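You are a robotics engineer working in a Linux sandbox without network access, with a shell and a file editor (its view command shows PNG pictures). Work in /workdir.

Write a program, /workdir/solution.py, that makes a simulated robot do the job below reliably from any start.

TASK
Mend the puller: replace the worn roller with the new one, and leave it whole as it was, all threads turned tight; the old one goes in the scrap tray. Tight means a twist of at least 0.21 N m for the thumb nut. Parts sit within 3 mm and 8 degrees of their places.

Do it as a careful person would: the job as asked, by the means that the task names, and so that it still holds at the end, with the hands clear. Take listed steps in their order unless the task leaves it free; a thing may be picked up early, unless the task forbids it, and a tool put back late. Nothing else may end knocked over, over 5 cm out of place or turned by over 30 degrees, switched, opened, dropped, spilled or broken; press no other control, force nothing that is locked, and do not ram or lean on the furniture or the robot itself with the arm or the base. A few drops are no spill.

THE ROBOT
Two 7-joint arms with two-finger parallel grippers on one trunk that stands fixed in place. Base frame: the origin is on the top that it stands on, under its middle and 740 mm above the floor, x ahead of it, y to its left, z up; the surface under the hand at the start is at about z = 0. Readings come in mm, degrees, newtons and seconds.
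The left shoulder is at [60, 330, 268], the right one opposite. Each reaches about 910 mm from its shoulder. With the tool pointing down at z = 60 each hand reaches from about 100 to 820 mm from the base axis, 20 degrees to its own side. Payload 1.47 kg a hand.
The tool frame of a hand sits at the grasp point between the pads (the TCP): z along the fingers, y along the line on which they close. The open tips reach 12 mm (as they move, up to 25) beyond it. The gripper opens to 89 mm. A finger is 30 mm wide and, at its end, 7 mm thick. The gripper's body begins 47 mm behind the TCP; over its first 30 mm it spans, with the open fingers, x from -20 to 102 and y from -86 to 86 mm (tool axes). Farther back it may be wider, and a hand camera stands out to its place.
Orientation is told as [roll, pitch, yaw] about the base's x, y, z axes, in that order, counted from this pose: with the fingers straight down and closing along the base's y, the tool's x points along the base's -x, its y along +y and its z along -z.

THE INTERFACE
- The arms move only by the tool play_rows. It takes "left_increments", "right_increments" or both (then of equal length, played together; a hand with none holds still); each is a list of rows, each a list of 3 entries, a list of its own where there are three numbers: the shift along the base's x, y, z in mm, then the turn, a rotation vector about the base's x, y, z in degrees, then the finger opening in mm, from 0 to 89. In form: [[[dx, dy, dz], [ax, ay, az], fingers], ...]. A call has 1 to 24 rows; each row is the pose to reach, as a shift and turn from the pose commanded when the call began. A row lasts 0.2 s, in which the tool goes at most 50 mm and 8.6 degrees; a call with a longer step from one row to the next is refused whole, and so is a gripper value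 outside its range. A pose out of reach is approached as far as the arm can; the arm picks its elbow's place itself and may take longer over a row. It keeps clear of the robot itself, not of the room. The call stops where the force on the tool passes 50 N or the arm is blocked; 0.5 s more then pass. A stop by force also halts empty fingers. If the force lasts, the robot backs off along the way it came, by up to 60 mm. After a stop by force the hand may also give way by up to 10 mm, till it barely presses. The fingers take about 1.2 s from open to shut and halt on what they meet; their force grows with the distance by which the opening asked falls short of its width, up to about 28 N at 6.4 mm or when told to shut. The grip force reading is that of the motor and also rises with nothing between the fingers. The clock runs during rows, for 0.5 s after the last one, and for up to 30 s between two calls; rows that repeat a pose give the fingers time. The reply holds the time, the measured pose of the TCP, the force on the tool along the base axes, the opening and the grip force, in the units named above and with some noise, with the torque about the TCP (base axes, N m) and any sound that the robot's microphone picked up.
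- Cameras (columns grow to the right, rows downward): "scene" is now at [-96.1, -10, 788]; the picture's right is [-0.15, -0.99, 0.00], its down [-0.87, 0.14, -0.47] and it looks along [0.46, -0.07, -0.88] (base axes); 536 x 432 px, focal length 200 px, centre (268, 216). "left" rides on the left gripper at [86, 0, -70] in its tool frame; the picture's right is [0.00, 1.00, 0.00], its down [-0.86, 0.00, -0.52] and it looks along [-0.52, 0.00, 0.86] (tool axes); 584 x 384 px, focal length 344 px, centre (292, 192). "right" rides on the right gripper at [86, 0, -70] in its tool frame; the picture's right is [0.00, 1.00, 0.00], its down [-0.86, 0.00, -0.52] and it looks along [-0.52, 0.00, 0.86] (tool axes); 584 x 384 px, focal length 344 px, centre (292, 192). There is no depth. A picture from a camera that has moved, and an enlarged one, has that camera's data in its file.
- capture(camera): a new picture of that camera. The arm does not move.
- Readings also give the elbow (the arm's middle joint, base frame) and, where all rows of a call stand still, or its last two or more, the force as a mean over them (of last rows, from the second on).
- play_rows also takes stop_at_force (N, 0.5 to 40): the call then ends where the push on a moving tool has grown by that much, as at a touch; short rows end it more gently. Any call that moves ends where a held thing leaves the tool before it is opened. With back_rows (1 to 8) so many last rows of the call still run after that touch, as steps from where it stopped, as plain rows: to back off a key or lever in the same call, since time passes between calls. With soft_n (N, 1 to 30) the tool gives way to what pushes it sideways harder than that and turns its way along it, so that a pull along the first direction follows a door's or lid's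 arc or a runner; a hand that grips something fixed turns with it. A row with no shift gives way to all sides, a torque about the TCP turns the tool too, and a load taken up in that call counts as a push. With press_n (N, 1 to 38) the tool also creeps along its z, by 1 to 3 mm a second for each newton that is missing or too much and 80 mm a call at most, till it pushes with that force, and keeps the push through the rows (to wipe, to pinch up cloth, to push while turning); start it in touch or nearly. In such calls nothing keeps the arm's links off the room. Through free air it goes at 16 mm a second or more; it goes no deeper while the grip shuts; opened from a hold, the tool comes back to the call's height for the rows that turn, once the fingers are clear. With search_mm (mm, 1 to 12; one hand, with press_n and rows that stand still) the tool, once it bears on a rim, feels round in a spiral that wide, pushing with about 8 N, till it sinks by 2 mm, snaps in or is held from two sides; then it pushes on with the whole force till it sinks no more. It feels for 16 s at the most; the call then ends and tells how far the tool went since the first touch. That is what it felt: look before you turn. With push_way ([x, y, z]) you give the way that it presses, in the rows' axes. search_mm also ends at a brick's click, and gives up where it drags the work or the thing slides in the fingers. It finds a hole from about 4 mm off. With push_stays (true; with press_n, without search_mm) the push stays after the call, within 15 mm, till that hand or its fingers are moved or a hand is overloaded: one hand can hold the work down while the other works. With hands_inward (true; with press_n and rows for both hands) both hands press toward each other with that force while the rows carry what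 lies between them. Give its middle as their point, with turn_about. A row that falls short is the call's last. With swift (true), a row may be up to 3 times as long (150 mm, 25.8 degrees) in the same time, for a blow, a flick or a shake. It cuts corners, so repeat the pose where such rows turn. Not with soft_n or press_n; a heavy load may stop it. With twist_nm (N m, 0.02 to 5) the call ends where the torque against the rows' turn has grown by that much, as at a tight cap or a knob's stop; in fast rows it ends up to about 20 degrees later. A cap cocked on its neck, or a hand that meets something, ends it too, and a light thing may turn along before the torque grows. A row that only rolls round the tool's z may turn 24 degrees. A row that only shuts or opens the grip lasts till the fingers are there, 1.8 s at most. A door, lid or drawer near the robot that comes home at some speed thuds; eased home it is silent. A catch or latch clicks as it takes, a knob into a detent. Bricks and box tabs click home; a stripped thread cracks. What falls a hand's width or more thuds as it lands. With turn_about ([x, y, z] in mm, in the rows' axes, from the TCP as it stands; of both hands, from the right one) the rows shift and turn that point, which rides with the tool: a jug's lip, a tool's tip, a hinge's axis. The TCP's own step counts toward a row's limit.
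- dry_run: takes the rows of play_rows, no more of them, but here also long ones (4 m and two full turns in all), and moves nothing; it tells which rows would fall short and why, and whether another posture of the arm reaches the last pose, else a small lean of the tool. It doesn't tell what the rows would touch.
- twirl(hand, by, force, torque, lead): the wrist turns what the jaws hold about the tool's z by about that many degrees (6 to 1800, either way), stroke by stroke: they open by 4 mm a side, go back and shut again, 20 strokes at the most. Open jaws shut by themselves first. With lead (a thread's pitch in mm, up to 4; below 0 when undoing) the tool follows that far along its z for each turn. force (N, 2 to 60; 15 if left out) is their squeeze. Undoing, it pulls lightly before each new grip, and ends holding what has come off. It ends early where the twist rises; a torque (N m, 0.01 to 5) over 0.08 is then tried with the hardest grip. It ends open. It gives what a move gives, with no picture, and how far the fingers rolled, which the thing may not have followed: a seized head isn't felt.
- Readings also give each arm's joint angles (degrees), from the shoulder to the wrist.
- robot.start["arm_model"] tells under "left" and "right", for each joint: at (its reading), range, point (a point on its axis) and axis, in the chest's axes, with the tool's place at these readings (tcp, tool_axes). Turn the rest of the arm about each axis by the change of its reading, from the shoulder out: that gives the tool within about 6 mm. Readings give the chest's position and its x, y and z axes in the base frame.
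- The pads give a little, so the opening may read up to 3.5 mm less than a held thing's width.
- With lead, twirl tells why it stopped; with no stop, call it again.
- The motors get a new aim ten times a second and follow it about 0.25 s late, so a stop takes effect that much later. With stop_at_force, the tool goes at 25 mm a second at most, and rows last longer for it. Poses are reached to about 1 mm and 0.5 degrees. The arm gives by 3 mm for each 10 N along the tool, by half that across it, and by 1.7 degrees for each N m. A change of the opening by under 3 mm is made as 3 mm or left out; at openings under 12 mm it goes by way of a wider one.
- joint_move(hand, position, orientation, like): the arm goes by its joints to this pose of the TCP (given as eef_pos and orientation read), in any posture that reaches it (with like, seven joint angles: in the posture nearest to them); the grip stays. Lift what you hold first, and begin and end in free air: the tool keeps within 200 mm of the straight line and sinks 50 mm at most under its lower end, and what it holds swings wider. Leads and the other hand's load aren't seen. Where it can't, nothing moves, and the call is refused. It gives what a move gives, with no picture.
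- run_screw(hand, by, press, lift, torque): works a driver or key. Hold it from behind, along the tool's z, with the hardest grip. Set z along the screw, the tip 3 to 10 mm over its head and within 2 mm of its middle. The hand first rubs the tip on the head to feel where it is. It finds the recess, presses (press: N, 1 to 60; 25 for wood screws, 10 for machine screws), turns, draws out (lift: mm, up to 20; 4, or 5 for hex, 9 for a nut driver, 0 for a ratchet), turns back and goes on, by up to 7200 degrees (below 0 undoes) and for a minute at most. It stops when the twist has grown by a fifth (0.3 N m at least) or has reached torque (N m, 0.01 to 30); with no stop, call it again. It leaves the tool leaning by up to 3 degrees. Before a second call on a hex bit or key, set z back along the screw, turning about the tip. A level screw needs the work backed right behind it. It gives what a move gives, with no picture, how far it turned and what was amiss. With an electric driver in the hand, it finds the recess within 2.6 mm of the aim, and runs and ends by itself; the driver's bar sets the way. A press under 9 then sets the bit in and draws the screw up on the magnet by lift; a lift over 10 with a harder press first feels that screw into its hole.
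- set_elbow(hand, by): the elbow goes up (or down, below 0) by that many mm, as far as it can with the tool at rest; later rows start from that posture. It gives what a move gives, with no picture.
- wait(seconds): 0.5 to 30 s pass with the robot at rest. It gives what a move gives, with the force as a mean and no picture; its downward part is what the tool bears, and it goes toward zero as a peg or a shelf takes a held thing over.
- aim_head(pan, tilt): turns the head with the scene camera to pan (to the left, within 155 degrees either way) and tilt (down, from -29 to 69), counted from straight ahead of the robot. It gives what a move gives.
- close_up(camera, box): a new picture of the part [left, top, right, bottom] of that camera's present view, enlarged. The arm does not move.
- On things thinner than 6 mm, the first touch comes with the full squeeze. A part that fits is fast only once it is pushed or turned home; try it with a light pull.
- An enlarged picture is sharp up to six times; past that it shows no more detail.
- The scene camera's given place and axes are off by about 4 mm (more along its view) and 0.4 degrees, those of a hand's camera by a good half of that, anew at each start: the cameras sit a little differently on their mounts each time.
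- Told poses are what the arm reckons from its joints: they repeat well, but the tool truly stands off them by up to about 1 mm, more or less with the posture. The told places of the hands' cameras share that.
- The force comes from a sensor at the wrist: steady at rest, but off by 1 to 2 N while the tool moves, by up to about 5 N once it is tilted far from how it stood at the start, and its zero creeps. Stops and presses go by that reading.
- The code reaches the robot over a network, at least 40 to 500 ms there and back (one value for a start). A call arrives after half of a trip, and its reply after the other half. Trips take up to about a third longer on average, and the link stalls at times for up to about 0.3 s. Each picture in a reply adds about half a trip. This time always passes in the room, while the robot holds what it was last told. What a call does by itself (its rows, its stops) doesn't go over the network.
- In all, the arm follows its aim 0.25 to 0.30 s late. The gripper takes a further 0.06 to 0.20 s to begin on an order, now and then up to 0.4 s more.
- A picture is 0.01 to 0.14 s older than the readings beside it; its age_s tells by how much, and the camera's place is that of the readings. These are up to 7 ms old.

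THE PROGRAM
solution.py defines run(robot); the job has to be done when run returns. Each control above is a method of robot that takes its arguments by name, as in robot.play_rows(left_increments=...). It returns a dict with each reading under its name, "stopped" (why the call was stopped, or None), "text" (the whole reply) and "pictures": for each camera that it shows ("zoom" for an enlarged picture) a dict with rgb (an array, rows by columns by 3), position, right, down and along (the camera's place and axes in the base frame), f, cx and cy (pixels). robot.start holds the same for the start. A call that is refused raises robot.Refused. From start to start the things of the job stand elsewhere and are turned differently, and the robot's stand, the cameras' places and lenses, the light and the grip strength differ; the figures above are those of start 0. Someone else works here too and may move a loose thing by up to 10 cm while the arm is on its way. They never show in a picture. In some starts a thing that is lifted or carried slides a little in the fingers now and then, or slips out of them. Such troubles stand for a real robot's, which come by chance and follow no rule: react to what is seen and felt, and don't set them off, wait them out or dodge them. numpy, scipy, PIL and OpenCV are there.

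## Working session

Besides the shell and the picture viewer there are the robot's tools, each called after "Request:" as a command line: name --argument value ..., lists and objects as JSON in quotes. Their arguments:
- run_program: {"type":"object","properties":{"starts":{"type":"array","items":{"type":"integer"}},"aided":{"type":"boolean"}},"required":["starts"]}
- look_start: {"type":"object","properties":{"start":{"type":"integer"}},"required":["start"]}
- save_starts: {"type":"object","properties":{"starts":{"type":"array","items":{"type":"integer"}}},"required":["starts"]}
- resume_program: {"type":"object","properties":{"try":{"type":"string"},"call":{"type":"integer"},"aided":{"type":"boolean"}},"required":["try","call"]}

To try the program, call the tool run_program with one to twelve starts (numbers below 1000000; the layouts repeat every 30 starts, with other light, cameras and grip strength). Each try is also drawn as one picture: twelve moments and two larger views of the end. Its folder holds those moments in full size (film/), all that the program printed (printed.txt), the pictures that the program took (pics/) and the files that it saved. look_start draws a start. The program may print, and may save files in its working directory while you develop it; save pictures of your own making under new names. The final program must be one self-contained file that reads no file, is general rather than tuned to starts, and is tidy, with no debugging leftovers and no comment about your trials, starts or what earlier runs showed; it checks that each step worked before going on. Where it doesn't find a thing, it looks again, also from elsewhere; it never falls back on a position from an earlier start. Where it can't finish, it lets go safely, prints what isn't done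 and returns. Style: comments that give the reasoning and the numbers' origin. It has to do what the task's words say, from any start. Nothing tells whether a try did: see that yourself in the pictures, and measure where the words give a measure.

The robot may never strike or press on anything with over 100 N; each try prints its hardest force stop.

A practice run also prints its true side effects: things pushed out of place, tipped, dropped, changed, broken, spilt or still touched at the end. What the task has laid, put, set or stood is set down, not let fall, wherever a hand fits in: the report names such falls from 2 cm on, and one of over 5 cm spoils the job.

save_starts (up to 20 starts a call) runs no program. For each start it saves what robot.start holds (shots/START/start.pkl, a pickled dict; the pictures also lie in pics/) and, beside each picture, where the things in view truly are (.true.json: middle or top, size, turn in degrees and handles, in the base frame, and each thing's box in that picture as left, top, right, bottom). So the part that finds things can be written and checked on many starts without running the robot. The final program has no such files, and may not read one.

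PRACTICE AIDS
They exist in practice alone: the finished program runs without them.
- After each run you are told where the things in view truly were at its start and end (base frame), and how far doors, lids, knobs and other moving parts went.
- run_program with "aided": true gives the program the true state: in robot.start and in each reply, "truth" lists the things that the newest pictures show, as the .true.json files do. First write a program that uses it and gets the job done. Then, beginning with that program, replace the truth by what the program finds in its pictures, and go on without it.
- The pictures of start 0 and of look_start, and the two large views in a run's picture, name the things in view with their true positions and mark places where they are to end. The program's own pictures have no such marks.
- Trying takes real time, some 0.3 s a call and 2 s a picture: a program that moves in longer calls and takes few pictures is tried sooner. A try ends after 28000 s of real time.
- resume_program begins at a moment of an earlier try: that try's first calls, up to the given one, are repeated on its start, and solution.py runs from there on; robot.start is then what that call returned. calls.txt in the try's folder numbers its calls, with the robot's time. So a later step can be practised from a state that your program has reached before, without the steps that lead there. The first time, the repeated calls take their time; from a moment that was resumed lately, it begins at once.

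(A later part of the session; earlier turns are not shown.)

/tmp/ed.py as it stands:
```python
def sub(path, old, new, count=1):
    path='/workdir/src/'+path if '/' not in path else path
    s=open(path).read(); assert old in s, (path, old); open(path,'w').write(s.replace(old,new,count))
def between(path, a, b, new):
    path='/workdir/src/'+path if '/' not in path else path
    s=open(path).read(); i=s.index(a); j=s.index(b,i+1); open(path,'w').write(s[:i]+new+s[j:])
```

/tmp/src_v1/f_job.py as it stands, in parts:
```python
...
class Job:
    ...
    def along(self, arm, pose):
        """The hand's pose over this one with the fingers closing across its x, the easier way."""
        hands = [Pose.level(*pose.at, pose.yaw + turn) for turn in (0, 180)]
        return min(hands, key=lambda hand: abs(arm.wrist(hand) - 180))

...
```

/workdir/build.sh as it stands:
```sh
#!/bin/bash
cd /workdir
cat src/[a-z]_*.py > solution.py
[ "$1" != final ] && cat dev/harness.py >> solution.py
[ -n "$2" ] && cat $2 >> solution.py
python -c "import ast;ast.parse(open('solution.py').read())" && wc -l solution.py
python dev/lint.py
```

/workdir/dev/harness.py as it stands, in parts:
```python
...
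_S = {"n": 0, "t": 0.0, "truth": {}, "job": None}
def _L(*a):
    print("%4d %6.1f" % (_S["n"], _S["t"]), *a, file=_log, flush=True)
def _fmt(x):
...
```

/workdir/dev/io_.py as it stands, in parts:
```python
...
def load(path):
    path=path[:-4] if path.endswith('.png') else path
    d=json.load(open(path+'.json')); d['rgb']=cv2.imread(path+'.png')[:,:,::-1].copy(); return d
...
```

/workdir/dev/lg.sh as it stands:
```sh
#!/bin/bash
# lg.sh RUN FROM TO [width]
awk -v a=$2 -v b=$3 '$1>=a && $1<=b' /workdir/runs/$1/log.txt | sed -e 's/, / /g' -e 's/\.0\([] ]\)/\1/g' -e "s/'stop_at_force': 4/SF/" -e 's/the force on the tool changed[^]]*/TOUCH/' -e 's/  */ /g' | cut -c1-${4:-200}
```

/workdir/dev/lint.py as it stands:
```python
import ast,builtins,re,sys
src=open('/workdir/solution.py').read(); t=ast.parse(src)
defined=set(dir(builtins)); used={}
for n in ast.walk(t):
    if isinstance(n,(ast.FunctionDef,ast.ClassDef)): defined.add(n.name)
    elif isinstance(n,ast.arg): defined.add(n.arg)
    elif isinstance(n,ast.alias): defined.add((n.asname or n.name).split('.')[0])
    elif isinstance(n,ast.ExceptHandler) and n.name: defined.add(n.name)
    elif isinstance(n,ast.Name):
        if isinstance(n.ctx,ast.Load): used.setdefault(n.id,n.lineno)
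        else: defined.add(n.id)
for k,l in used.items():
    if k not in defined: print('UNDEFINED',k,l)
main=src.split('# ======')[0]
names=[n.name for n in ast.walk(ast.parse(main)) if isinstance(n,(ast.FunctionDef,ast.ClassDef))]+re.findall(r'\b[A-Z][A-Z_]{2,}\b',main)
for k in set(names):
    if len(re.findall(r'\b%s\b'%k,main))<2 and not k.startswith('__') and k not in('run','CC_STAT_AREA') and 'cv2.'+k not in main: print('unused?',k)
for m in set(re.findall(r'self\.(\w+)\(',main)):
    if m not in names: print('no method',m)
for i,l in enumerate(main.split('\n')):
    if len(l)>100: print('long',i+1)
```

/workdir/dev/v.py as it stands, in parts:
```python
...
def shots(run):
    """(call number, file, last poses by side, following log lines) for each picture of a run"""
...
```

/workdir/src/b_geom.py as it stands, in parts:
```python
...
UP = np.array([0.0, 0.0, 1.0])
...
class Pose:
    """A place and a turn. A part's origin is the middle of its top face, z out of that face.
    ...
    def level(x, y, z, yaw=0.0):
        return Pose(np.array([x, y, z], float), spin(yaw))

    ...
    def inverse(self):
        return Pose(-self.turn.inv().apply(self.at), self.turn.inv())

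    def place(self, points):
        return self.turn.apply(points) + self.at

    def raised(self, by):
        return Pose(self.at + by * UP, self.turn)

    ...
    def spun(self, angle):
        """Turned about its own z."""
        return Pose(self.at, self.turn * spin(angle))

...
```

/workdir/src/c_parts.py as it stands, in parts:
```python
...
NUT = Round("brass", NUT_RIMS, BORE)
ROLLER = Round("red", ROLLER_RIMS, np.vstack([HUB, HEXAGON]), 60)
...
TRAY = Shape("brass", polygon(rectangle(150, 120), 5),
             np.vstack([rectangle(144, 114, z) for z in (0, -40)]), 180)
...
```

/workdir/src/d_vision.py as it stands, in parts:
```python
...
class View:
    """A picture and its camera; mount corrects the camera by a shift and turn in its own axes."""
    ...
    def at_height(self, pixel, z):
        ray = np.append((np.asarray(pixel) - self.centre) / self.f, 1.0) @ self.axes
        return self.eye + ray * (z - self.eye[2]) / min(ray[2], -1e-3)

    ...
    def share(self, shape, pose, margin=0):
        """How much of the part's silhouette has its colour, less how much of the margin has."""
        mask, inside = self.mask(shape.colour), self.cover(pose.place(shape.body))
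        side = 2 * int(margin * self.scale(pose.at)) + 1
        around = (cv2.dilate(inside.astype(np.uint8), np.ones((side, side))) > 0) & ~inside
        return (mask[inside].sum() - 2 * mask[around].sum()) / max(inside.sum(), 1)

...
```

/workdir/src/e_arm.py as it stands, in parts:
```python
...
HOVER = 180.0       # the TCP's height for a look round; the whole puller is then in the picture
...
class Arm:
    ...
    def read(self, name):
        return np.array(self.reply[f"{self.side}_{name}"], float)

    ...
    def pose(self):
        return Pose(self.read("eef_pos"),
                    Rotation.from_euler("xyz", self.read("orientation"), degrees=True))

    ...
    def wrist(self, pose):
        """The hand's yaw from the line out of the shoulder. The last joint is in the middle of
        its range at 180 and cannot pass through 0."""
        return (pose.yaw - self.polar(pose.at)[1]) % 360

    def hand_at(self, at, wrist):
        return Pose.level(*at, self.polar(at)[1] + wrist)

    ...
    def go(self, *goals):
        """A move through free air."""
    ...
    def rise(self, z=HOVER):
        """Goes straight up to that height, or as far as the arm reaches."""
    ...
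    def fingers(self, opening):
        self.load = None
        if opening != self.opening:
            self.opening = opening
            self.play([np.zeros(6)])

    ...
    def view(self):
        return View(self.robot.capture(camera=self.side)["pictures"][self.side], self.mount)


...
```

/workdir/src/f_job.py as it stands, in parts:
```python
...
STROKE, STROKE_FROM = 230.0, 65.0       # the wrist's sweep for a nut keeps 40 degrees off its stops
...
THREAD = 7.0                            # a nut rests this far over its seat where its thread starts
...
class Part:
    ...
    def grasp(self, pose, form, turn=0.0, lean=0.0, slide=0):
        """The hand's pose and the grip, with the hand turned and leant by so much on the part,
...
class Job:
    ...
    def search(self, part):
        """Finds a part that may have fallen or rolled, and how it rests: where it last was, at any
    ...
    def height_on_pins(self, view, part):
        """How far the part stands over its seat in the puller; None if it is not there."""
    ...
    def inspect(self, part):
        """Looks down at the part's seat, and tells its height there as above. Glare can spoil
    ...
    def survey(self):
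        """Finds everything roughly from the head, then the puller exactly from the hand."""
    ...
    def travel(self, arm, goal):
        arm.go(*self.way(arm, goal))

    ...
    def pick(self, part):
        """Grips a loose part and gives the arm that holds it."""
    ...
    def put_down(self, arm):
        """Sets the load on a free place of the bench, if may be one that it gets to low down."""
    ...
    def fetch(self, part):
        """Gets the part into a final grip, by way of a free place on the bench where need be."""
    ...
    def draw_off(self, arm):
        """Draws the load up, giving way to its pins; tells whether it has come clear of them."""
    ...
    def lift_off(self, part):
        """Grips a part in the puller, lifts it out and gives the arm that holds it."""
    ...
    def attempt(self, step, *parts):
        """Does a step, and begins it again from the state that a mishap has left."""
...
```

View /tmp/m.png

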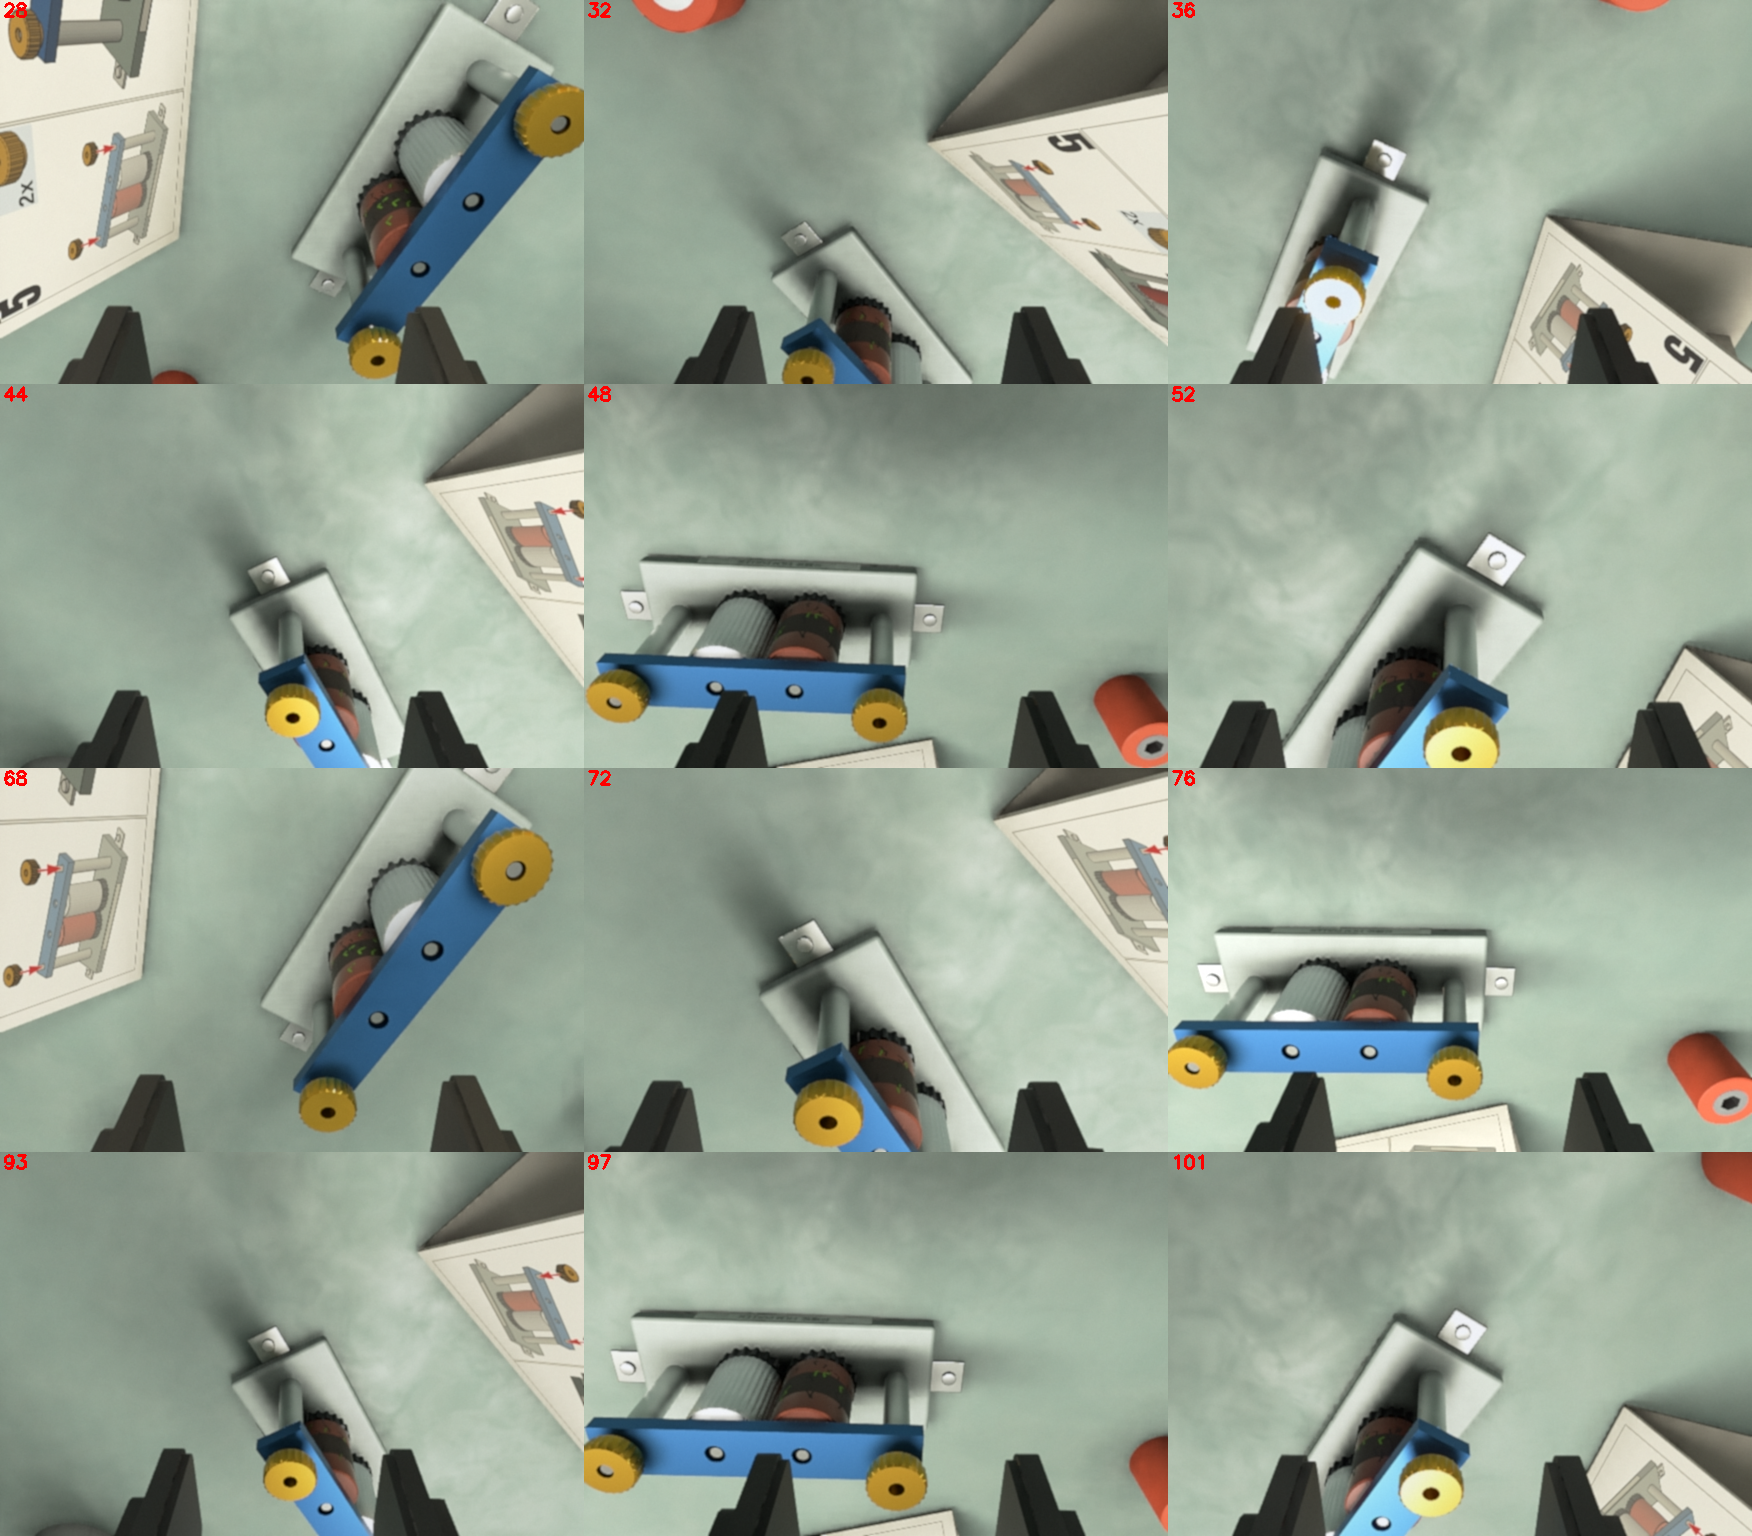

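```bash
cd /workdir && grep -v " fit \| land \| dry \|<< sink\|<< creep\|bulks\|views_round\|>> examine\|<< examine\|>> approach\|find\|locate" runs/033_start11/log.txt | grep ">>\|<<\|!!\|stopped\|heard" | sed -e 's/, / /g' -e 's/  */ /g' -e 's/(array[^)]*)//' -e 's/(view view view)//' | cut -c1-170 | head -60
```

```text
 15 293.1 << recognise (view (TRAY) <257.43 -210.39 40.00 y0.0 t0.0> 45 fn) = (TRAY <253.36 -202.38 40.00 y86.1 t0.0>)
 19 295.2 << recognise (view (ROLLER) <269.24 317.68 60.00 y0.0 t0.0> 45 fn) = (ROLLER <269.65 317.82 60.00 y10.4 t0.0>)
 24 297.2 << recognise (view (NUT) <126.39 -77.67 16.00 y0.0 t0.0> 45 fn) = (NUT <135.63 -79.20 16.00 y0.1 t0.0>)
 24 297.2 >> search ( thumb nut)
 42 322.4 << recognise (view (NUT EDGE UPSIDE) <225.10 2.02 16.00 y0.0 t0.0> 90 fn) = (EDGE <225.25 2.01 30.40 y144.3 t0.0>)
 42 322.4 << recognise (view (NUT EDGE UPSIDE) <225.10 2.02 16.00 y0.0 t0.0> 90 fn) = (EDGE <224.76 -7.41 30.40 y38.7 t0.0>)
 42 322.4 << carve ( NUT <225.10 2.02 16.00 y0.0 t0.0> ) = (Heapbrass <218.85 0.00 54.11 y136.5 t0.0>)
 42 322.4 >> take_off ( thumb nut)
 42 322.4 >> pick ( thumb nut)
 44 329.8 << approach ( thumb nut ()) = (right 90 0 0)
 45 329.8 << look ( right thumb nut) = False
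 45 329.8 >> search ( thumb nut)
 59 348.1 << recognise (view (NUT EDGE UPSIDE) <218.85 0.00 16.00 y136.5 t0.0> 90 fn) = (EDGE <225.59 2.02 30.40 y143.9 t0.0>)
 59 348.1 << recognise (view (NUT EDGE UPSIDE) <218.85 0.00 16.00 y136.5 t0.0> 90 fn) = (EDGE <222.75 -3.89 30.40 y140.0 t0.0>)
 61 357.6 << approach ( thumb nut ()) = (right 0 0 1)
 61 357.6 >> take ( thumb nut right 0 0 1)
 65 369.0 play r 18 [-0.0 -0.0 -40.0] [0.0 0.0 0.0] 42.4 {'stop_at_force': 4.0} -> [234.3 -7.6 118.0] [0.3 -0.2 143.8] F [-0.1 0.4 0.8] M 0.01 w 42.4 j137 [-7 69 74] ["st
 65 369.0 << take ( thumb nut right 0 0 1) = False
 66 370.2 >> search ( thumb nut)
 80 384.2 << recognise (view (NUT EDGE UPSIDE) <224.17 -0.94 16.00 y143.9 t0.0> 90 fn) = (EDGE <225.66 1.87 30.40 y142.8 t0.0>)
 80 384.2 << recognise (view (NUT EDGE UPSIDE) <224.17 -0.94 16.00 y143.9 t0.0> 90 fn) = (EDGE <222.77 -4.00 30.40 y141.1 t0.0>)
 82 391.1 << approach ( thumb nut ((right 0 0 1))) = (right 90 0 -1)
 82 391.1 >> take ( thumb nut right 90 0 -1)
 85 400.2 play r 18 [-0.0 -0.0 -40.0] [0.0 0.0 0.0] 28 {'stop_at_force': 4.0} -> [217.4 -11.0 130.6] [0.2 0.2 -127.4] F [0.3 -0.8 -0.3] M -0.02 w 28.3 j137 [34 30 3] ["st
 87 402.4 play r 13 [-0.0 -0.0 -12.4] [0.0 0.0 0.0] 28 {'stop_at_force': 4.0} -> [217.4 -10.7 131.0] [0.2 0.3 -127.4] F [0.6 -0.2 0.8] M -0.01 w 28.3 j137 [34 30 3] ["sto
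 87 402.4 << take ( thumb nut right 90 0 -1) = False
 88 403.6 >> search ( thumb nut)
 102 419.8 << recognise (view (NUT EDGE UPSIDE) <224.22 -1.06 16.00 y142.8 t0.0> 90 fn) = (EDGE <225.77 1.81 30.40 y143.2 t0.0>)
 102 419.8 << recognise (view (NUT EDGE UPSIDE) <224.22 -1.06 16.00 y142.8 t0.0> 90 fn) = (EDGE <222.88 -4.15 30.40 y140.1 t0.0>)
 104 426.5 << approach ( thumb nut ((right 0 0 1) (right 90 0 -1))) = (right 90 15 0)
 104 426.5 >> take ( thumb nut right 90 15 0)
 106 434.6 play r 18 [6.2 8.3 -38.6] [0.0 0.0 0.0] 28 {'stop_at_force': 4.0} -> [207.9 -23.0 126.7] [0.1 15.0 -126.8] F [-0.1 -0.5 0.7] M -0.04 w 28.3 j137 [44 26 1] ["st
 108 436.6 play r 11 [1.6 2.1 -9.8] [0.0 0.0 0.0] 28 {'stop_at_force': 4.0} -> [208.0 -22.8 126.8] [0.1 15.0 -126.8] F [0.2 0.0 0.5] M -0.02 w 28.3 j137 [44 26 1] ["stopp
 108 436.6 << take ( thumb nut right 90 15 0) = False
 109 437.7 >> search ( thumb nut)
 123 453.9 << recognise (view (NUT EDGE UPSIDE) <224.33 -1.17 16.00 y143.2 t0.0> 90 fn) = (EDGE <225.56 1.59 30.40 y142.3 t0.0>)
 123 453.9 << recognise (view (NUT EDGE UPSIDE) <224.33 -1.17 16.00 y143.2 t0.0> 90 fn) = (EDGE <222.80 -4.08 30.40 y140.5 t0.0>)
 125 460.6 << approach ( thumb nut ((right 0 0 1) (right 90 0 -1) (right 90 15 0))) = (right 90 0 0)
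 125 460.6 >> take ( thumb nut right 90 0 0)
 127 468.4 play r 18 [-0.0 -0.0 -40.0] [0.0 0.0 0.0] 28 {'stop_at_force': 4.0} -> [224.8 -1.0 131.5] [-0.1 -0.1 -127.4] F [0.0 -0.3 0.6] M -0.01 w 28.3 j137 [43 20 6] ["s
 129 470.7 play r 14 [-0.0 -0.0 -13.3] [0.0 0.0 0.0] 28 {'stop_at_force': 4.0} -> [224.9 -0.7 131.6] [-0.1 -0.1 -127.4] F [0.4 -0.1 0.9] M -0.01 w 28.3 j137 [43 20 6] ["s
 129 470.7 << take ( thumb nut right 90 0 0) = False
 130 471.8 >> search ( thumb nut)
 144 488.9 << recognise (view (NUT EDGE UPSIDE) <224.18 -1.24 16.00 y142.3 t0.0> 90 fn) = (EDGE <225.61 1.55 30.40 y144.2 t0.0>)
 144 488.9 << carve ( NUT <224.18 -1.24 16.00 y142.3 t0.0> ) = (Heapbrass <219.42 -0.66 52.71 y140.2 t0.0>)
 146 496.7 << approach ( thumb nut ((right 0 0 1) (right 90 0 -1) (right 90 15 0) (right 90 0 0))) = (right 60 0 -1)
 146 496.7 >> take ( thumb nut right 60 0 -1)
 150 508.1 play r 18 [-0.0 -0.0 -40.0] [0.0 0.0 0.0] 51.8609 {'stop_at_force': 4.0} -> [207.7 -4.2 116.3] [0.0 0.1 -159.8] F [0.1 0.5 0.7] M 0.0 w 52.5 j137 [52 14 42] ["
 152 510.2 play r 18 [-0.0 -0.0 -25.9] [0.0 0.0 0.0] 51.8609 {'stop_at_force': 4.0} -> [207.7 -4.2 116.3] [0.0 0.1 -159.8] F [0.0 0.7 0.5] M -0.01 w 52.5 j137 [52 14 42] 
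 152 510.2 << take ( thumb nut right 60 0 -1) = False
 153 511.2 >> search ( thumb nut)
 167 526.7 << recognise (view (NUT EDGE UPSIDE) <219.42 -0.66 16.00 y140.2 t0.0> 90 fn) = (EDGE <226.40 1.55 30.40 y143.5 t0.0>)
 167 526.7 << recognise (view (NUT EDGE UPSIDE) <219.42 -0.66 16.00 y140.2 t0.0> 90 fn) = (EDGE <222.92 -4.35 30.40 y140.0 t0.0>)
 169 532.1 << approach ( thumb nut ((right 0 0 1) (right 90 0 -1) (right 90 15 0) (right 90 0 0) (right 60 0 -1))) = (right 180 0 -1)
 169 532.1 >> take ( thumb nut right 180 0 -1)
 173 543.0 play r 18 [-0.0 -0.0 -40.0] [0.0 0.0 0.0] 42.4 {'stop_at_force': 4.0} -> [234.6 -7.9 117.7] [0.1 0.1 -36.4] F [0.2 0.4 0.3] M 0.0 w 42.4 j137 [78 -16 -79] ["st
 173 543.0 << take ( thumb nut right 180 0 -1) = False
 174 544.1 >> search ( thumb nut)
 189 563.6 << recognise (view (NUT EDGE UPSIDE) <224.66 -1.40 16.00 y143.5 t0.0> 90 fn) = (EDGE <225.98 1.41 30.40 y144.1 t0.0>)
 189 563.6 << recognise (view (NUT EDGE UPSIDE) <224.66 -1.40 16.00 y143.5 t0.0> 90 fn) = (EDGE <222.94 -4.19 30.40 y140.6 t0.0>)
```

```bash
cd /workdir && python dev/slips.py '01[5-9]_*' '02*' '030*' '031*' | tr ';' '\n' | grep " nut@" | sed -e 's/^.*start[0-9]* //' | awk '{$1="";print}' | tr '\n' ';' | cut -c1-4000
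```

```text
 nut@(-48 52 149)->pins 0.70; nut@(87 109 148)->pins 0.69; nut@(-139 19 101)->?; nut@(110 109 149)->pins 0.04; nut@(75 -47 148)->?; nut@(13 99 149)->?; nut@(-89 -88 149)->pins 1.11; nut@(-99 77 132)->pins 0.03; nut@(131 85 74)->?; nut@(129 73 101)->?; nut@(-109 18 108)->UPSIDE -80 -14; nut@(109 -100 149)->EDGE 115 -100; nut@(-70 159 149)->NUT -82 178; nut@(-83 178 148)->NUT -170 215; nut@(90 120 105)->UPSIDE 121 148; nut@(-167 -28 147)->UPSIDE -160 -32; nut@(-137 -22 109)->EDGE -206 35; nut@(-136 -18 147)->UPSIDE -257 3; nut@(-109 -38 107)->EDGE -90 -52; nut@(-108 0 145)->EDGE -98 -36; nut@(-108 0 127)->NUT -141 23; nut@(1 73 148)->pins 7.27; nut@(0 71 149)->pins 7.71; nut@(0 71 148)->pins 8.17; nut@(24 111 148)->NUT 173 278; nut@(1 -67 148)->EDGE -256 -111; nut@(-106 46 128)->UPSIDE -131 -11; nut@(-1 71 155)->pins 0.16; nut@(108 -79 105)->UPSIDE 111 -29; nut@(111 84 100)->UPSIDE 126 127; nut@(66 134 147)->NUT 71 -93; nut@(-53 71 149)->UPSIDE -93 87; nut@(-63 -78 149)->NUT -69 -82; nut@(67 -61 149)->EDGE 155 -72; nut@(145 -59 153)->EDGE 182 32; nut@(-106 0 149)->EDGE -44 -233; nut@(-144 38 149)->UPSIDE -121 148; nut@(0 71 148)->Heapbrass 0 70; nut@(0 68 159)->Heapbrass 0 -69; nut@(-2 -72 156)->Heapbrass 0 -69;
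```

```bash
cd /workdir && cat > /tmp/e2.py <<'E'
exec(open('/tmp/ed.py').read())
between('f_job.py','''        arm = self.main
        hand = arm.along((self.puller * part.seat).at_height(HOVER))
''','    def survey(self):','''        arm, seat, views = self.main, self.puller * part.seat, []
        hand = arm.along(seat.at_height(HOVER))
        for turn in (0, 70 if arm.wrist(hand) < 180 else -70):
            self.travel(arm, hand.spun(turn))
            views.append(arm.view())
            if self.height_on_pins(views[-1], part) is not None:
                return part.lift
        # A nut that is cocked on its stud fits no outline, but its colour fills the place.
        if part.shape is NUT and max(view.share(NUT, seat.raised(THREAD)) for view in views) > 0.6:
            part.pose, part.lift = None, THREAD
            return part.lift
        return None

''')
E
python /tmp/e2.py; cat > /tmp/t.py <<'E'
exec(open('/workdir/dev/v.py').read())
P=Pose.level(280.42,9.73,94,89.9); seat=P*Pose.level(72,0,16)
for n,f,last,ls in shots('031_start58'):
    if n in (109,111,167,169):
        v=View(load(f),np.array([1.11,0.13,-2.7,-0.03,0.14,0.1])); print(n,[round(v.share(NUT,seat.raised(h)),2) for h in (7,10,13)])
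E
python /tmp/t.py
cat > dev/exp_jam.py <<'E'


def _run(robot):
    job = Job(robot)
    job.main = arm = job.arms[1]
    job.puller, arm.mount, nut = Pose.level(280.42, 9.73, 94, 89.9), np.array([1.11, 0.13, -2.7, -0.03, 0.14, 0.1]), job.nuts[0]
    job.tray.form, job.tray.pose = TRAY, Pose.level(308, -257, 40, 86)
    job.new.form, job.new.pose = ROLLER, Pose.level(345, 281, 60, 0)
    job.leaflet = Pose.level(465, -73, 0, -73.4)
    arm.opening = 64.0
    if arm.read("grip_width") < 35:
        arm.opening = 0.0
        _, arm.load = nut.grasp(arm.hand_at((job.puller * nut.seat).at + THREAD * UP, STROKE_FROM), NUT)
        if job.draw_off(arm): print("free at once"); return
        nut.lift = THREAD
        job.reach_down = lambda *a: None
    else:
        print("inspect", job.inspect(nut))
    job.attempt(job.take_off, nut) if not arm.load else job.put_down(job.lift_off(nut))
    job.search(nut)
E
./build.sh dev dev/exp_jam.py
```

```text
109 [np.float64(0.73), np.float64(0.76), np.float64(0.75)]
111 [np.float64(0.75), np.float64(0.78), np.float64(0.77)]
167 [np.float64(0.0), np.float64(0.0), np.float64(0.0)]
169 [np.float64(0.0), np.float64(0.0), np.float64(0.0)]
1704 solution.py
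```

```bash
cd /workdir && sed -i 's/seat.raised(THREAD)) for view in views) > 0.6:/seat.raised(THREAD)) for view in views) > 0.5:/' src/f_job.py && ./build.sh dev dev/exp_jam.py
```

```text
1704 solution.py
```

Request:
resume_program --try "031_start58" --call 85

```text
start 58: the program ran to its end; ended at 197 s after 18 calls; force stops 0; side effects: none; picture: runs/034_start58/film.png
truly, at the start (base frame, mm): knurled roller middle [280.0, -13.0, 52.0], turned -90.0 degrees; new roller middle [345.0, 281.0, 30.0], turned -57.0 degrees; bearing bridge middle [280.0, 10.0, 89.0], turned -90.0 degrees; thumb nut middle [280.0, 82.0, 102.0], turned -90.0 degrees; thumb nut middle [280.0, -62.0, 102.0], turned -90.0 degrees; worn roller middle [280.0, 33.0, 52.0], turned -90.0 degrees; scrap tray top [310.0, -260.0, 4.0], turned -94.0 degrees; film puller leaflet middle [551.0, -44.0, 133.0], turned -73.0 degrees; scrap tray middle [310.0, -260.0, 20.0], turned -94.0 degrees
truly, at the end (base frame, mm): knurled roller middle [280.0, -13.0, 52.0], turned -90.0 degrees; new roller middle [345.0, 281.0, 30.0], turned -57.0 degrees; bearing bridge middle [280.0, 10.0, 89.0], turned -90.0 degrees; thumb nut middle [280.0, 82.0, 109.0], turned 15.0 degrees; thumb nut middle [280.0, -62.0, 102.0], turned -90.0 degrees; worn roller middle [280.0, 33.0, 52.0], turned -90.0 degrees; film puller leaflet middle [551.0, -44.0, 133.0], turned -73.0 degrees; hinge rod middle [199.0, 1039.0, 19.0], turned -90.0 degrees; hinge rod middle [233.0, 1039.0, 19.0], turned -90.0 degrees; hinge rod middle [267.0, 1039.0, 19.0], turned -90.0 degrees; hinge rod middle [301.0, 1039.0, 19.0], turned -90.0 degrees; rod rest middle [250.0, 1045.0, 10.0], turned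 -90.0 degrees
self.draw_off(arm):
                                                     ~~~~~~~~~~~~~^^^^^
  File "solution.py", line 1665, in g
    try: r = f(*a, **k)
             ~^^^^^^^^^
  File "solution.py", line 1391, in draw_off
    if not arm.feel((clear - arm.aim.at[2]) * UP):
           ~~~~~~~~^^^^^^^^^^^^^^^^^^^^^^^^^^^^^^
  File "solution.py", line 772, in feel
    return self.play(steps, stop_at_force=force) if steps else None
           ~~~~~~~~~^^^^^^^^^^^^^^^^^^^^^^^^^^^^
  File "solution.py", line 695, in play
    raise Dropped(part)
<run_path>.Dropped: the thumb nut has left the fingers

t=196 calls=18
```

Request:
resume_program --try "031_start58" --call 99

```text
start 58: the program ran to its end; ended at 256 s after 35 calls; force stops 0; side effects: none; picture: runs/035_start58/film.png
truly, at the start (base frame, mm): knurled roller middle [280.0, -13.0, 52.0], turned -90.0 degrees; new roller middle [345.0, 281.0, 30.0], turned -57.0 degrees; bearing bridge middle [280.0, 10.0, 89.0], turned -90.0 degrees; thumb nut middle [280.0, 82.0, 102.0], turned -90.0 degrees; thumb nut middle [280.0, -62.0, 102.0], turned -90.0 degrees; worn roller middle [280.0, 33.0, 52.0], turned -90.0 degrees; scrap tray top [310.0, -260.0, 4.0], turned -94.0 degrees; film puller leaflet middle [551.0, -44.0, 133.0], turned -73.0 degrees; scrap tray middle [310.0, -260.0, 20.0], turned -94.0 degrees
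truly, at the end (base frame, mm): knurled roller middle [280.0, -13.0, 52.0], turned -90.0 degrees; new roller middle [345.0, 281.0, 30.0], turned -57.0 degrees; bearing bridge middle [280.0, 10.0, 89.0], turned -90.0 degrees; thumb nut middle [159.0, 0.0, 8.0], turned 143.0 degrees; worn roller middle [280.0, 33.0, 52.0], turned -90.0 degrees; scrap tray top [310.0, -260.0, 4.0], turned -94.0 degrees; scrap tray middle [310.0, -260.0, 20.0], turned -94.0 degrees; hinge rod middle [199.0, 1039.0, 19.0], turned -90.0 degrees; hinge rod middle [233.0, 1039.0, 19.0], turned -90.0 degrees; hinge rod middle [267.0, 1039.0, 19.0], turned -90.0 degrees; hinge rod middle [301.0, 1039.0, 19.0], turned -90.0 degrees; rod rest middle [250.0, 1045.0, 10.0], turned -90.0 degrees
inspect 7.3064718343542125
t=255 calls=35
```

```bash
cd /workdir && dev/lg.sh 034_start58 0 20 200 | grep "play\|!!\|>>" | cut -c1-200; echo; dev/lg.sh 035_start58 0 18 170 | grep "play\|!!\|>>\|<< insp"
```

```text
 0 0 >> draw_off ( right)
 1 174.1 play r 1 [0 0 13.5] [0 0 0] 0 {SF.0} -> [280.5 81.4 135.5] [-0.1 0 -3.4] F [0.1 0.4 -0.4] M -0.01 w 27.5 j137 [-71 131 -122] ["stopped in row 1 (right hand): TOUCH]
 2 175.1 play r 1 [0 0.1 0] [0 0 0] 0 -> [280.5 81.4 135.5] [-0.1 0 -3.4] F [0 0.3 -0.3] M 0 w 27.5 j137 [-71 131 -122] 
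 3 176.4 play r 1 [0 0 13.5] [0 0 0] 0 {SF.0} -> [280.5 81.4 135.5] [-0.1 0 -3.4] F [0.3 0.5 -0.5] M -0.01 w 27.5 j137 [-70 131 -122] ["stopped in row 1 (right hand): TOUCH]
 4 177.5 play r 1 [0 0.1 0] [0 0 0] 0 -> [280.5 81.4 135.5] [-0.1 0 -3.4] F [0.1 0.6 -0.4] M -0.01 w 27.5 j137 [-70 131 -122] 
 5 178.7 play r 1 [0 0 13.5] [0 0 0] 0 {SF.0} -> [280.5 81.4 135.5] [-0.1 0 -3.4] F [0.2 0.5 -0.4] M -0.01 w 27.5 j137 [-70 131 -122] ["stopped in row 1 (right hand): TOUCH]
 6 179.7 play r 1 [0 0.1 0] [0 0 0] 0 -> [280.5 81.4 135.5] [-0.1 0 -3.4] F [0.1 0.5 -0.3] M -0.01 w 27.5 j137 [-70 131 -122] 
 7 181.1 play r 1 [0 0 13.5] [0 0 0] 0 {SF.0} -> [280.5 81.4 135.5] [-0.1 0 -3.4] F [0 0.5 -0.3] M -0.01 w 27.5 j137 [-70 130 -122] ["stopped in row 1 (right hand): TOUCH]
 8 182.1 play r 1 [0 0.1 0] [0 0 0] 0 -> [280.5 81.4 135.5] [-0.1 0 -3.4] F [0 0.5 -0.1] M -0.02 w 27.5 j137 [-70 130 -122] 
 9 183.4 play r 1 [0 0 13.5] [0 0 0] 0 {SF.0} -> [280.5 81.4 135.5] [-0.1 0 -3.4] F [-0.2 0.3 -0.3] M -0.01 w 27.5 j137 [-70 130 -122] ["stopped in row 1 (right hand): TOUCH]
 10 184.5 play r 1 [-0 0 0] [0 0 0] 0 -> [280.5 81.4 135.5] [-0.1 0 -3.4] F [0 0.3 -0.1] M -0.02 w 27.5 j137 [-70 130 -122] 
 11 185.8 play r 1 [0 0 13.5] [0 0 0] 0 {SF.0} -> [280.5 81.4 135.5] [-0.1 0 -3.4] F [-0.1 0 -0.4] M -0.01 w 27.5 j137 [-69 130 -122] ["stopped in row 1 (right hand): TOUCH]
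 12 186.9 play r 1 [-0 0 0] [0 0 0] 0 -> [280.5 81.4 135.5] [-0.1 0 -3.4] F [0 0.1 -0.2] M -0.02 w 27.5 j137 [-69 130 -122] 
 12 186.9 >> lift_off ( thumb nut)
 12 186.9 >> unscrew ( thumb nut)
 13 188.3 play r 1 [0 0 0] [0 0 0] 40.4 -> [280.4 82.6 135.7] [-0.1 0 -3.4] F [0.1 0.4 -0.2] M -0.01 w 40.1 j137 [-69 130 -122] 
 14 191.2 play r 10 [0 0 -7.5] [0 0 -229.8] 40.4 -> [280.9 83 128.7] [-0.2 -0.1 126.6] F [0.2 0.7 0.2] M 0 w 40.1 j137 [-43 97 83] 
 15 192.3 play r 1 [0.1 0.3 0] [-0.1 0.1 0] 40.4 -> [280.8 82.5 128.2] [-0.1 -0.1 126.9] F [0.2 0.3 0.1] M 0 w 40.1 j137 [-43 97 83] 
 16 193.9 play r 1 [0 0 0] [0 0 0] 0 -> [279.8 82.2 128.1] [0.2 -0.1 127] F [-2.4 -0.8 0.1] M 0.02 w 27.9 j137 [-43 97 83] 
 17 195 play r 1 [0 0 2.5] [0 0 0] 0 -> [280.3 82.2 130.7] [0 -0.2 126.9] F [-2.6 -0.1 -1.1] M -0.01 w 27.9 j137 [-43 96 83] 
 17 195 >> draw_off ( right)
 18 196.5 play r 1 [0 0 18.4] [0 0 0] 0 {SF.0} -> [280.9 81.8 149] [-0.1 -0.1 126.9] F [0.1 0.5 -0.4] M 0 w 0 j137 [-41 93 84] ['stopped in row 1 (right hand): the held thing left the tool; the comman
 18 196.5 !! draw_off Dropped (thumb nut)
 18 196.5 !! unscrew Dropped (thumb nut)
 18 196.5 !! lift_off Dropped (thumb nut)

 0 0 >> inspect ( thumb nut)
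 2 190.8 play l 1 [0.4 0.2 0.1] [-0.2 -0.2 0.1] 89 -> [210.3 743.3 329.9] [-0.2 0.1 -110.1] F [-0.1 0.3 -0.2] M 0 w 88.7 j137 [-158 113 30] 
 4 195.1 play r 12 [0.1 -0.3 -0.7] [-0 -0 -86.8] 64 -> [280.8 81.9 180.2] [0 0 -90] F [-0.2 0.6 -0.1] M 0 w 63.9 j137 [-62 123 -32] 
 5 195.1 << inspect ( thumb nut) = 7.31
 5 195.1 >> take_off ( thumb nut)
 5 195.1 >> lift_off ( thumb nut)
 5 195.1 >> unscrew ( thumb nut)
 5 195.1 >> reach_down ( thumb nut 126.83)
 6 200.7 play r 20 [-0.1 -0.1 -0.1] [-0 -0 -143.1] 64 -> [280.3 81.5 179.9] [-0.1 0.1 126.8] F [-0.2 0.6 -0.4] M 0 w 63.9 j137 [-52 112 110] 
 7 202.4 play r 1 [0 0 0] [0 0 0] 42.4 -> [280.7 81.5 180] [-0.1 0.1 127] F [0.1 0.7 -0.2] M 0 w 42.2 j137 [-52 112 110] 
 8 203.4 play r 1 [0.1 0.1 -6.7] [0 0 0] 42.4 -> [280.8 81.7 173.3] [-0.1 0.2 126.9] F [-0.2 0.6 -0.1] M 0 w 42.2 j137 [-52 113 108] 
 9 206.9 play r 6 [-0 -0 -45] [0 0 0] 42.4 {SF.0} -> [280.4 81.7 128.4] [-0.1 0.2 127] F [0 0.5 0] M 0.01 w 42.2 j137 [-57 117 102] 
 10 208 play r 1 [0 0 0] [0 0 0] 40.4 -> [280.4 81.7 128.6] [-0.1 0.1 127] F [0.1 0.4 0] M 0 w 42.2 j137 [-57 117 102] 
 11 209 play r 1 [-0.1 0 -0.3] [0 0.1 -0] 40.4 -> [280.5 81.8 127.4] [-0.1 0.2 127] F [0 0.5 -0.1] M 0 w 42.2 j137 [-57 117 102] 
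 12 210.5 play r 1 [0 0 0] [0 0 0] 0 -> [280.2 81.5 128] [0 0.2 127] F [-0.1 0.2 0] M 0.03 w 27.9 j137 [-57 117 102] 
 13 211.5 play r 1 [0 0 2.5] [0 0 0] 0 -> [280.6 81.6 129.8] [-0.2 0.1 126.9] F [-0.2 0.2 0.1] M -0.01 w 27.9 j137 [-56 116 102] 
 13 211.5 >> draw_off ( right)
 14 213.1 play r 1 [0 0 18.7] [0 0 0] 0 {SF.0} -> [280.7 81.4 148.7] [-0.1 0.1 127] F [0 0.4 -1] M 0 w 27.9 j137 [-54 113 104] 
 14 213.1 >> put_down ( right)
 16 218.3 play r 17 [-120.5 -81.8 0] [-0 0.1 126.3] 0 -> [159.8 0.1 149.4] [0 0.2 -106.7] F [0 0.5 -1] M -0.01 w 27.9 j137 [-47 122 27] 
 16 218.3 >> set_down ( right <160.00 0.00 27.00 y-106.8 t0.0>)
 17 222.8 play r 18 [-0 -0 -30.1] [0 0 0] 0 {SF.0} -> [159.9 -0.1 119.1] [0 0.2 -106.9] F [0 0.6 -0.7] M 0 w 27.9 j137 [-45 117 26] 
 18 227.2 play r 18 [-0 -0 -40] [0 0 0] 0 {SF.0} -> [159.9 -0.6 78.2] [0.1 0.1 -106.8] F [0.2 0.5 -0.4] M 0 w 27.9 j137 [-38 108 25] 
```

```bash
cd /workdir && cat > dev/exp_plate.py <<'E'


def _run(robot):
    job = Job(robot)
    job.survey()
    rng = np.random.default_rng(int(robot.start["pictures"]["scene"]["rgb"].sum()))
    nut = job.nuts[0]
    job.attempt(job.take_off, nut)
    def drop():
        arm = job.fetch(nut)
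        at = job.puller.place([rng.uniform(-12, 12), rng.choice([-1, 1]) * rng.uniform(15, 22), 0])
        hand = arm.along(Pose.level(*at[:2], 135, job.puller.yaw + 90))
        job.travel(arm, hand.raised(20)); arm.go(hand)
        arm.fingers(60); arm.rise(); arm.view()
        _L("!! DROPPED AT", at)
    def recover():
        job.search(nut)
        where = job.puller.inverse().place(nut.pose.at)[:2].round()
        print("found", _fmt(nut.form), where)
        job.put_down(job.pick(nut))
    for k in range(3):
        job.attempt(drop)
        nut.pose = None
        try:
            job.attempt(recover); print("ok", _S["n"])
        except Failure as e:
            print("FAILED", e, _S["n"]); break
E
./build.sh dev dev/exp_plate.py
```

```text
1711 solution.py
```

Request:
run_program --starts '[2,7,11,14,20,25]' --aided true

```text
start 2: the program ran to its end; ended at 698 s after 335 calls; force stops 0; side effects: none; picture: runs/036_start2/film.png
truly, at the start (base frame, mm): knurled roller middle [330.0, 87.0, 52.0], turned -90.0 degrees; new roller middle [129.0, 198.0, 30.0], turned 114.0 degrees; bearing bridge middle [330.0, 110.0, 89.0], turned -90.0 degrees; thumb nut middle [330.0, 182.0, 102.0], turned -90.0 degrees; thumb nut middle [330.0, 38.0, 102.0], turned -90.0 degrees; worn roller middle [330.0, 133.0, 52.0], turned -90.0 degrees; scrap tray top [360.0, -160.0, 4.0], turned -94.0 degrees; film puller leaflet middle [574.0, -11.0, 133.0], turned -87.0 degrees; scrap tray middle [360.0, -160.0, 20.0], turned -94.0 degrees
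truly, at the end (base frame, mm): knurled roller middle [330.0, 87.0, 52.0], turned -90.0 degrees; new roller middle [129.0, 198.0, 30.0], turned 114.0 degrees; bearing bridge middle [330.0, 110.0, 89.0], turned -90.0 degrees; thumb nut middle [261.0, -28.0, 14.0], turned -125.0 degrees; thumb nut middle [330.0, 38.0, 102.0], turned -90.0 degrees; worn roller middle [330.0, 133.0, 52.0], turned -90.0 degrees; scrap tray middle [360.0, -160.0, 20.0], turned -94.0 degrees; film puller leaflet middle [584.0, -13.0, 133.0], turned -90.0 degrees
found Heapbrass [  -2. -140.]
ok 169
found NUT [   4. -136.]
ok 235
found Heapbrass [132. 103.]
ok 335
t=698 calls=335

start 7: the program ran to its end; ended at 1629 s after 820 calls; force stops 0; side effects: none; picture: runs/036_start7/film.png
truly, at the start (base frame, mm): knurled roller middle [230.0, 37.0, 52.0], turned -90.0 degrees; new roller middle [119.0, 133.0, 30.0], turned -68.0 degrees; bearing bridge middle [230.0, 60.0, 89.0], turned -90.0 degrees; thumb nut middle [230.0, 132.0, 102.0], turned -90.0 degrees; thumb nut middle [230.0, -12.0, 102.0], turned -90.0 degrees; worn roller middle [230.0, 83.0, 52.0], turned -90.0 degrees; scrap tray top [260.0, -210.0, 4.0], turned -94.0 degrees; film puller leaflet middle [497.0, -73.0, 133.0], turned -80.0 degrees; scrap tray middle [260.0, -210.0, 20.0], turned -94.0 degrees
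truly, at the end (base frame, mm): knurled roller middle [230.0, 37.0, 52.0], turned -90.0 degrees; new roller middle [119.0, 133.0, 30.0], turned -68.0 degrees; bearing bridge middle [230.0, 60.0, 89.0], turned -90.0 degrees; thumb nut middle [320.0, -60.0, 14.0], turned -98.0 degrees; thumb nut middle [230.0, -12.0, 102.0], turned -90.0 degrees; worn roller middle [230.0, 83.0, 52.0], turned -90.0 degrees; scrap tray top [260.0, -210.0, 4.0], turned -94.0 degrees; film puller leaflet middle [498.0, -73.0, 133.0], turned -80.0 degrees; scrap tray middle [260.0, -210.0, 20.0], turned -94.0 degrees
found Heapbrass [ -44. -143.]
ok 173
(most recent call last):
  File "solution.py", line 1681, in run
    try: _run(_Spy(robot))
         ~~~~^^^^^^^^^^^^^
  File "solution.py", line 1706, in _run
    job.attempt(drop)
    ~~~~~~~~~~~^^^^^^
  File "solution.py", line 1575, in attempt
    return step(*parts)
  File "solution.py", line 1694, in drop
    arm = job.fetch(nut)
  File "solution.py", line 1665, in g
    try: r = f(*a, **k)
             ~^^^^^^^^^
  File "solution.py", line 1341, in fetch
    raise Failure(f"the {part.name} cannot be got into a good grip")
<run_path>.Failure: the thumb nut cannot be got into a good grip

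t=1629 calls=820

start 11: the program ran to its end; ended at 775 s after 416 calls; force stops 0; side effects: none; picture: runs/036_start11/film.png
truly, at the start (base frame, mm): knurled roller middle [230.0, 37.0, 52.0], turned -90.0 degrees; new roller middle [276.0, 317.0, 30.0], turned -110.0 degrees; bearing bridge middle [230.0, 60.0, 89.0], turned -90.0 degrees; thumb nut middle [230.0, 132.0, 102.0], turned -90.0 degrees; thumb nut middle [230.0, -12.0, 102.0], turned -90.0 degrees; worn roller middle [230.0, 83.0, 52.0], turned -90.0 degrees; scrap tray top [260.0, -210.0, 4.0], turned -94.0 degrees; film puller leaflet middle [524.0, 141.0, 133.0], turned -80.0 degrees; scrap tray middle [260.0, -210.0, 20.0], turned -94.0 degrees
truly, at the end (base frame, mm): knurled roller middle [230.0, 37.0, 52.0], turned -90.0 degrees; new roller middle [276.0, 317.0, 30.0], turned -110.0 degrees; bearing bridge middle [230.0, 60.0, 89.0], turned -90.0 degrees; thumb nut middle [380.0, -82.0, 14.0], turned 23.0 degrees; thumb nut middle [230.0, -12.0, 102.0], turned -90.0 degrees; worn roller middle [230.0, 83.0, 52.0], turned -90.0 degrees; scrap tray top [260.0, -210.0, 4.0], turned -94.0 degrees; scrap tray middle [260.0, -210.0, 20.0], turned -94.0 degrees; film puller leaflet middle [524.0, 141.0, 133.0], turned -80.0 degrees
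found NUT [ -33. -138.]
ok 154
found Heapbrass [-4. 15.]
ok 274
found UPSIDE [  79. -114.]
found UPSIDE [  80. -118.]
ok 416
t=775 calls=416

start 14: the program ran to its end; ended at 875 s after 459 calls; force stops 0; side effects: none; picture: runs/036_start14/film.png
truly, at the start (base frame, mm): knurled roller middle [280.0, -13.0, 52.0], turned -90.0 degrees; new roller middle [142.0, 114.0, 30.0], turned -132.0 degrees; bearing bridge middle [280.0, 10.0, 89.0], turned -90.0 degrees; thumb nut middle [280.0, 82.0, 102.0], turned -90.0 degrees; thumb nut middle [280.0, -62.0, 102.0], turned -90.0 degrees; worn roller middle [280.0, 33.0, 52.0], turned -90.0 degrees; scrap tray top [310.0, -260.0, 4.0], turned -94.0 degrees; film puller leaflet middle [598.0, -72.0, 133.0], turned -91.0 degrees; scrap tray middle [310.0, -260.0, 20.0], turned -94.0 degrees
truly, at the end (base frame, mm): knurled roller middle [280.0, -13.0, 52.0], turned -90.0 degrees; new roller middle [141.0, 115.0, 30.0], turned -132.0 degrees; bearing bridge middle [280.0, 10.0, 89.0], turned -90.0 degrees; thumb nut middle [392.0, 32.0, 8.0], turned -155.0 degrees; thumb nut middle [280.0, -62.0, 102.0], turned -90.0 degrees; worn roller middle [280.0, 33.0, 52.0], turned -90.0 degrees; scrap tray top [310.0, -260.0, 4.0], turned -94.0 degrees; film puller leaflet middle [598.0, -72.0, 133.0], turned -91.0 degrees; scrap tray middle [310.0, -260.0, 20.0], turned -94.0 degrees; rod rest middle [250.0, 1045.0, 10.0], turned -90.0 degrees
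found UPSIDE [ -57. -119.]
ok 158
found EDGE [ 89. 103.]
ok 356
found NUT [-28. 221.]
ok 459
t=875 calls=459

start 20: the program ran to its end; ended at 953 s after 484 calls; force stops 0; side effects: none; picture: runs/036_start20/film.png
truly, at the start (base frame, mm): knurled roller middle [330.0, 37.0, 52.0], turned -90.0 degrees; new roller middle [180.0, 148.0, 30.0], turned 28.0 degrees; bearing bridge middle [330.0, 60.0, 89.0], turned -90.0 degrees; thumb nut middle [330.0, 132.0, 102.0], turned -90.0 degrees; thumb nut middle [330.0, -12.0, 102.0], turned -90.0 degrees; worn roller middle [330.0, 83.0, 52.0], turned -90.0 degrees; scrap tray top [360.0, -210.0, 4.0], turned -94.0 degrees; scrap tray middle [360.0, -210.0, 20.0], turned -94.0 degrees; film puller leaflet middle [627.0, 38.0, 133.0], turned -83.0 degrees
truly, at the end (base frame, mm): knurled roller middle [330.0, 37.0, 52.0], turned -90.0 degrees; new roller middle [180.0, 148.0, 30.0], turned 28.0 degrees; bearing bridge middle [330.0, 60.0, 89.0], turned -90.0 degrees; thumb nut middle [220.0, 60.0, 14.0], turned -113.0 degrees; thumb nut middle [330.0, -12.0, 102.0], turned -90.0 degrees; worn roller middle [330.0, 83.0, 52.0], turned -90.0 degrees; scrap tray middle [360.0, -210.0, 20.0], turned -94.0 degrees; film puller leaflet middle [632.0, 38.0, 133.0], turned -82.0 degrees
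found UPSIDE [ -67. -184.]
ok 189
found NUT [  6. 160.]
found UPSIDE [-176.  159.]
found NUT [ 81. 242.]
ok 416
found EDGE [ -79. -192.]
ok 484
t=953 calls=484

start 25: the program ran to its end; ended at 2150 s after 1067 calls; force stops 0; side effects: none; picture: runs/036_start25/film.png
truly, at the start (base frame, mm): knurled roller middle [330.0, -13.0, 52.0], turned -90.0 degrees; new roller middle [213.0, 221.0, 30.0], turned 155.0 degrees; bearing bridge middle [330.0, 10.0, 89.0], turned -90.0 degrees; thumb nut middle [330.0, 82.0, 102.0], turned -90.0 degrees; thumb nut middle [330.0, -62.0, 102.0], turned -90.0 degrees; worn roller middle [330.0, 33.0, 52.0], turned -90.0 degrees; scrap tray top [360.0, -260.0, 4.0], turned -94.0 degrees; film puller leaflet middle [493.0, 113.0, 133.0], turned -85.0 degrees; scrap tray middle [360.0, -260.0, 20.0], turned -94.0 degrees
truly, at the end (base frame, mm): knurled roller middle [330.0, -13.0, 52.0], turned -90.0 degrees; new roller middle [213.0, 221.0, 30.0], turned 155.0 degrees; bearing bridge middle [330.0, 10.0, 89.0], turned -90.0 degrees; thumb nut middle [140.0, 56.0, 8.0], turned -170.0 degrees; thumb nut middle [330.0, -62.0, 102.0], turned -89.0 degrees; worn roller middle [330.0, 33.0, 52.0], turned -90.0 degrees; scrap tray top [360.0, -260.0, 4.0], turned -94.0 degrees; film puller leaflet middle [505.0, 117.0, 133.0], turned -83.0 degrees; scrap tray middle [360.0, -260.0, 20.0], turned -94.0 degrees
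found UPSIDE [-14. -60.]
found UPSIDE [-14. -60.]
ok 765
found NUT [-22. -62.]
ok 994
found NUT [  4. -78.]
ok 1067
t=2150 calls=1067
```

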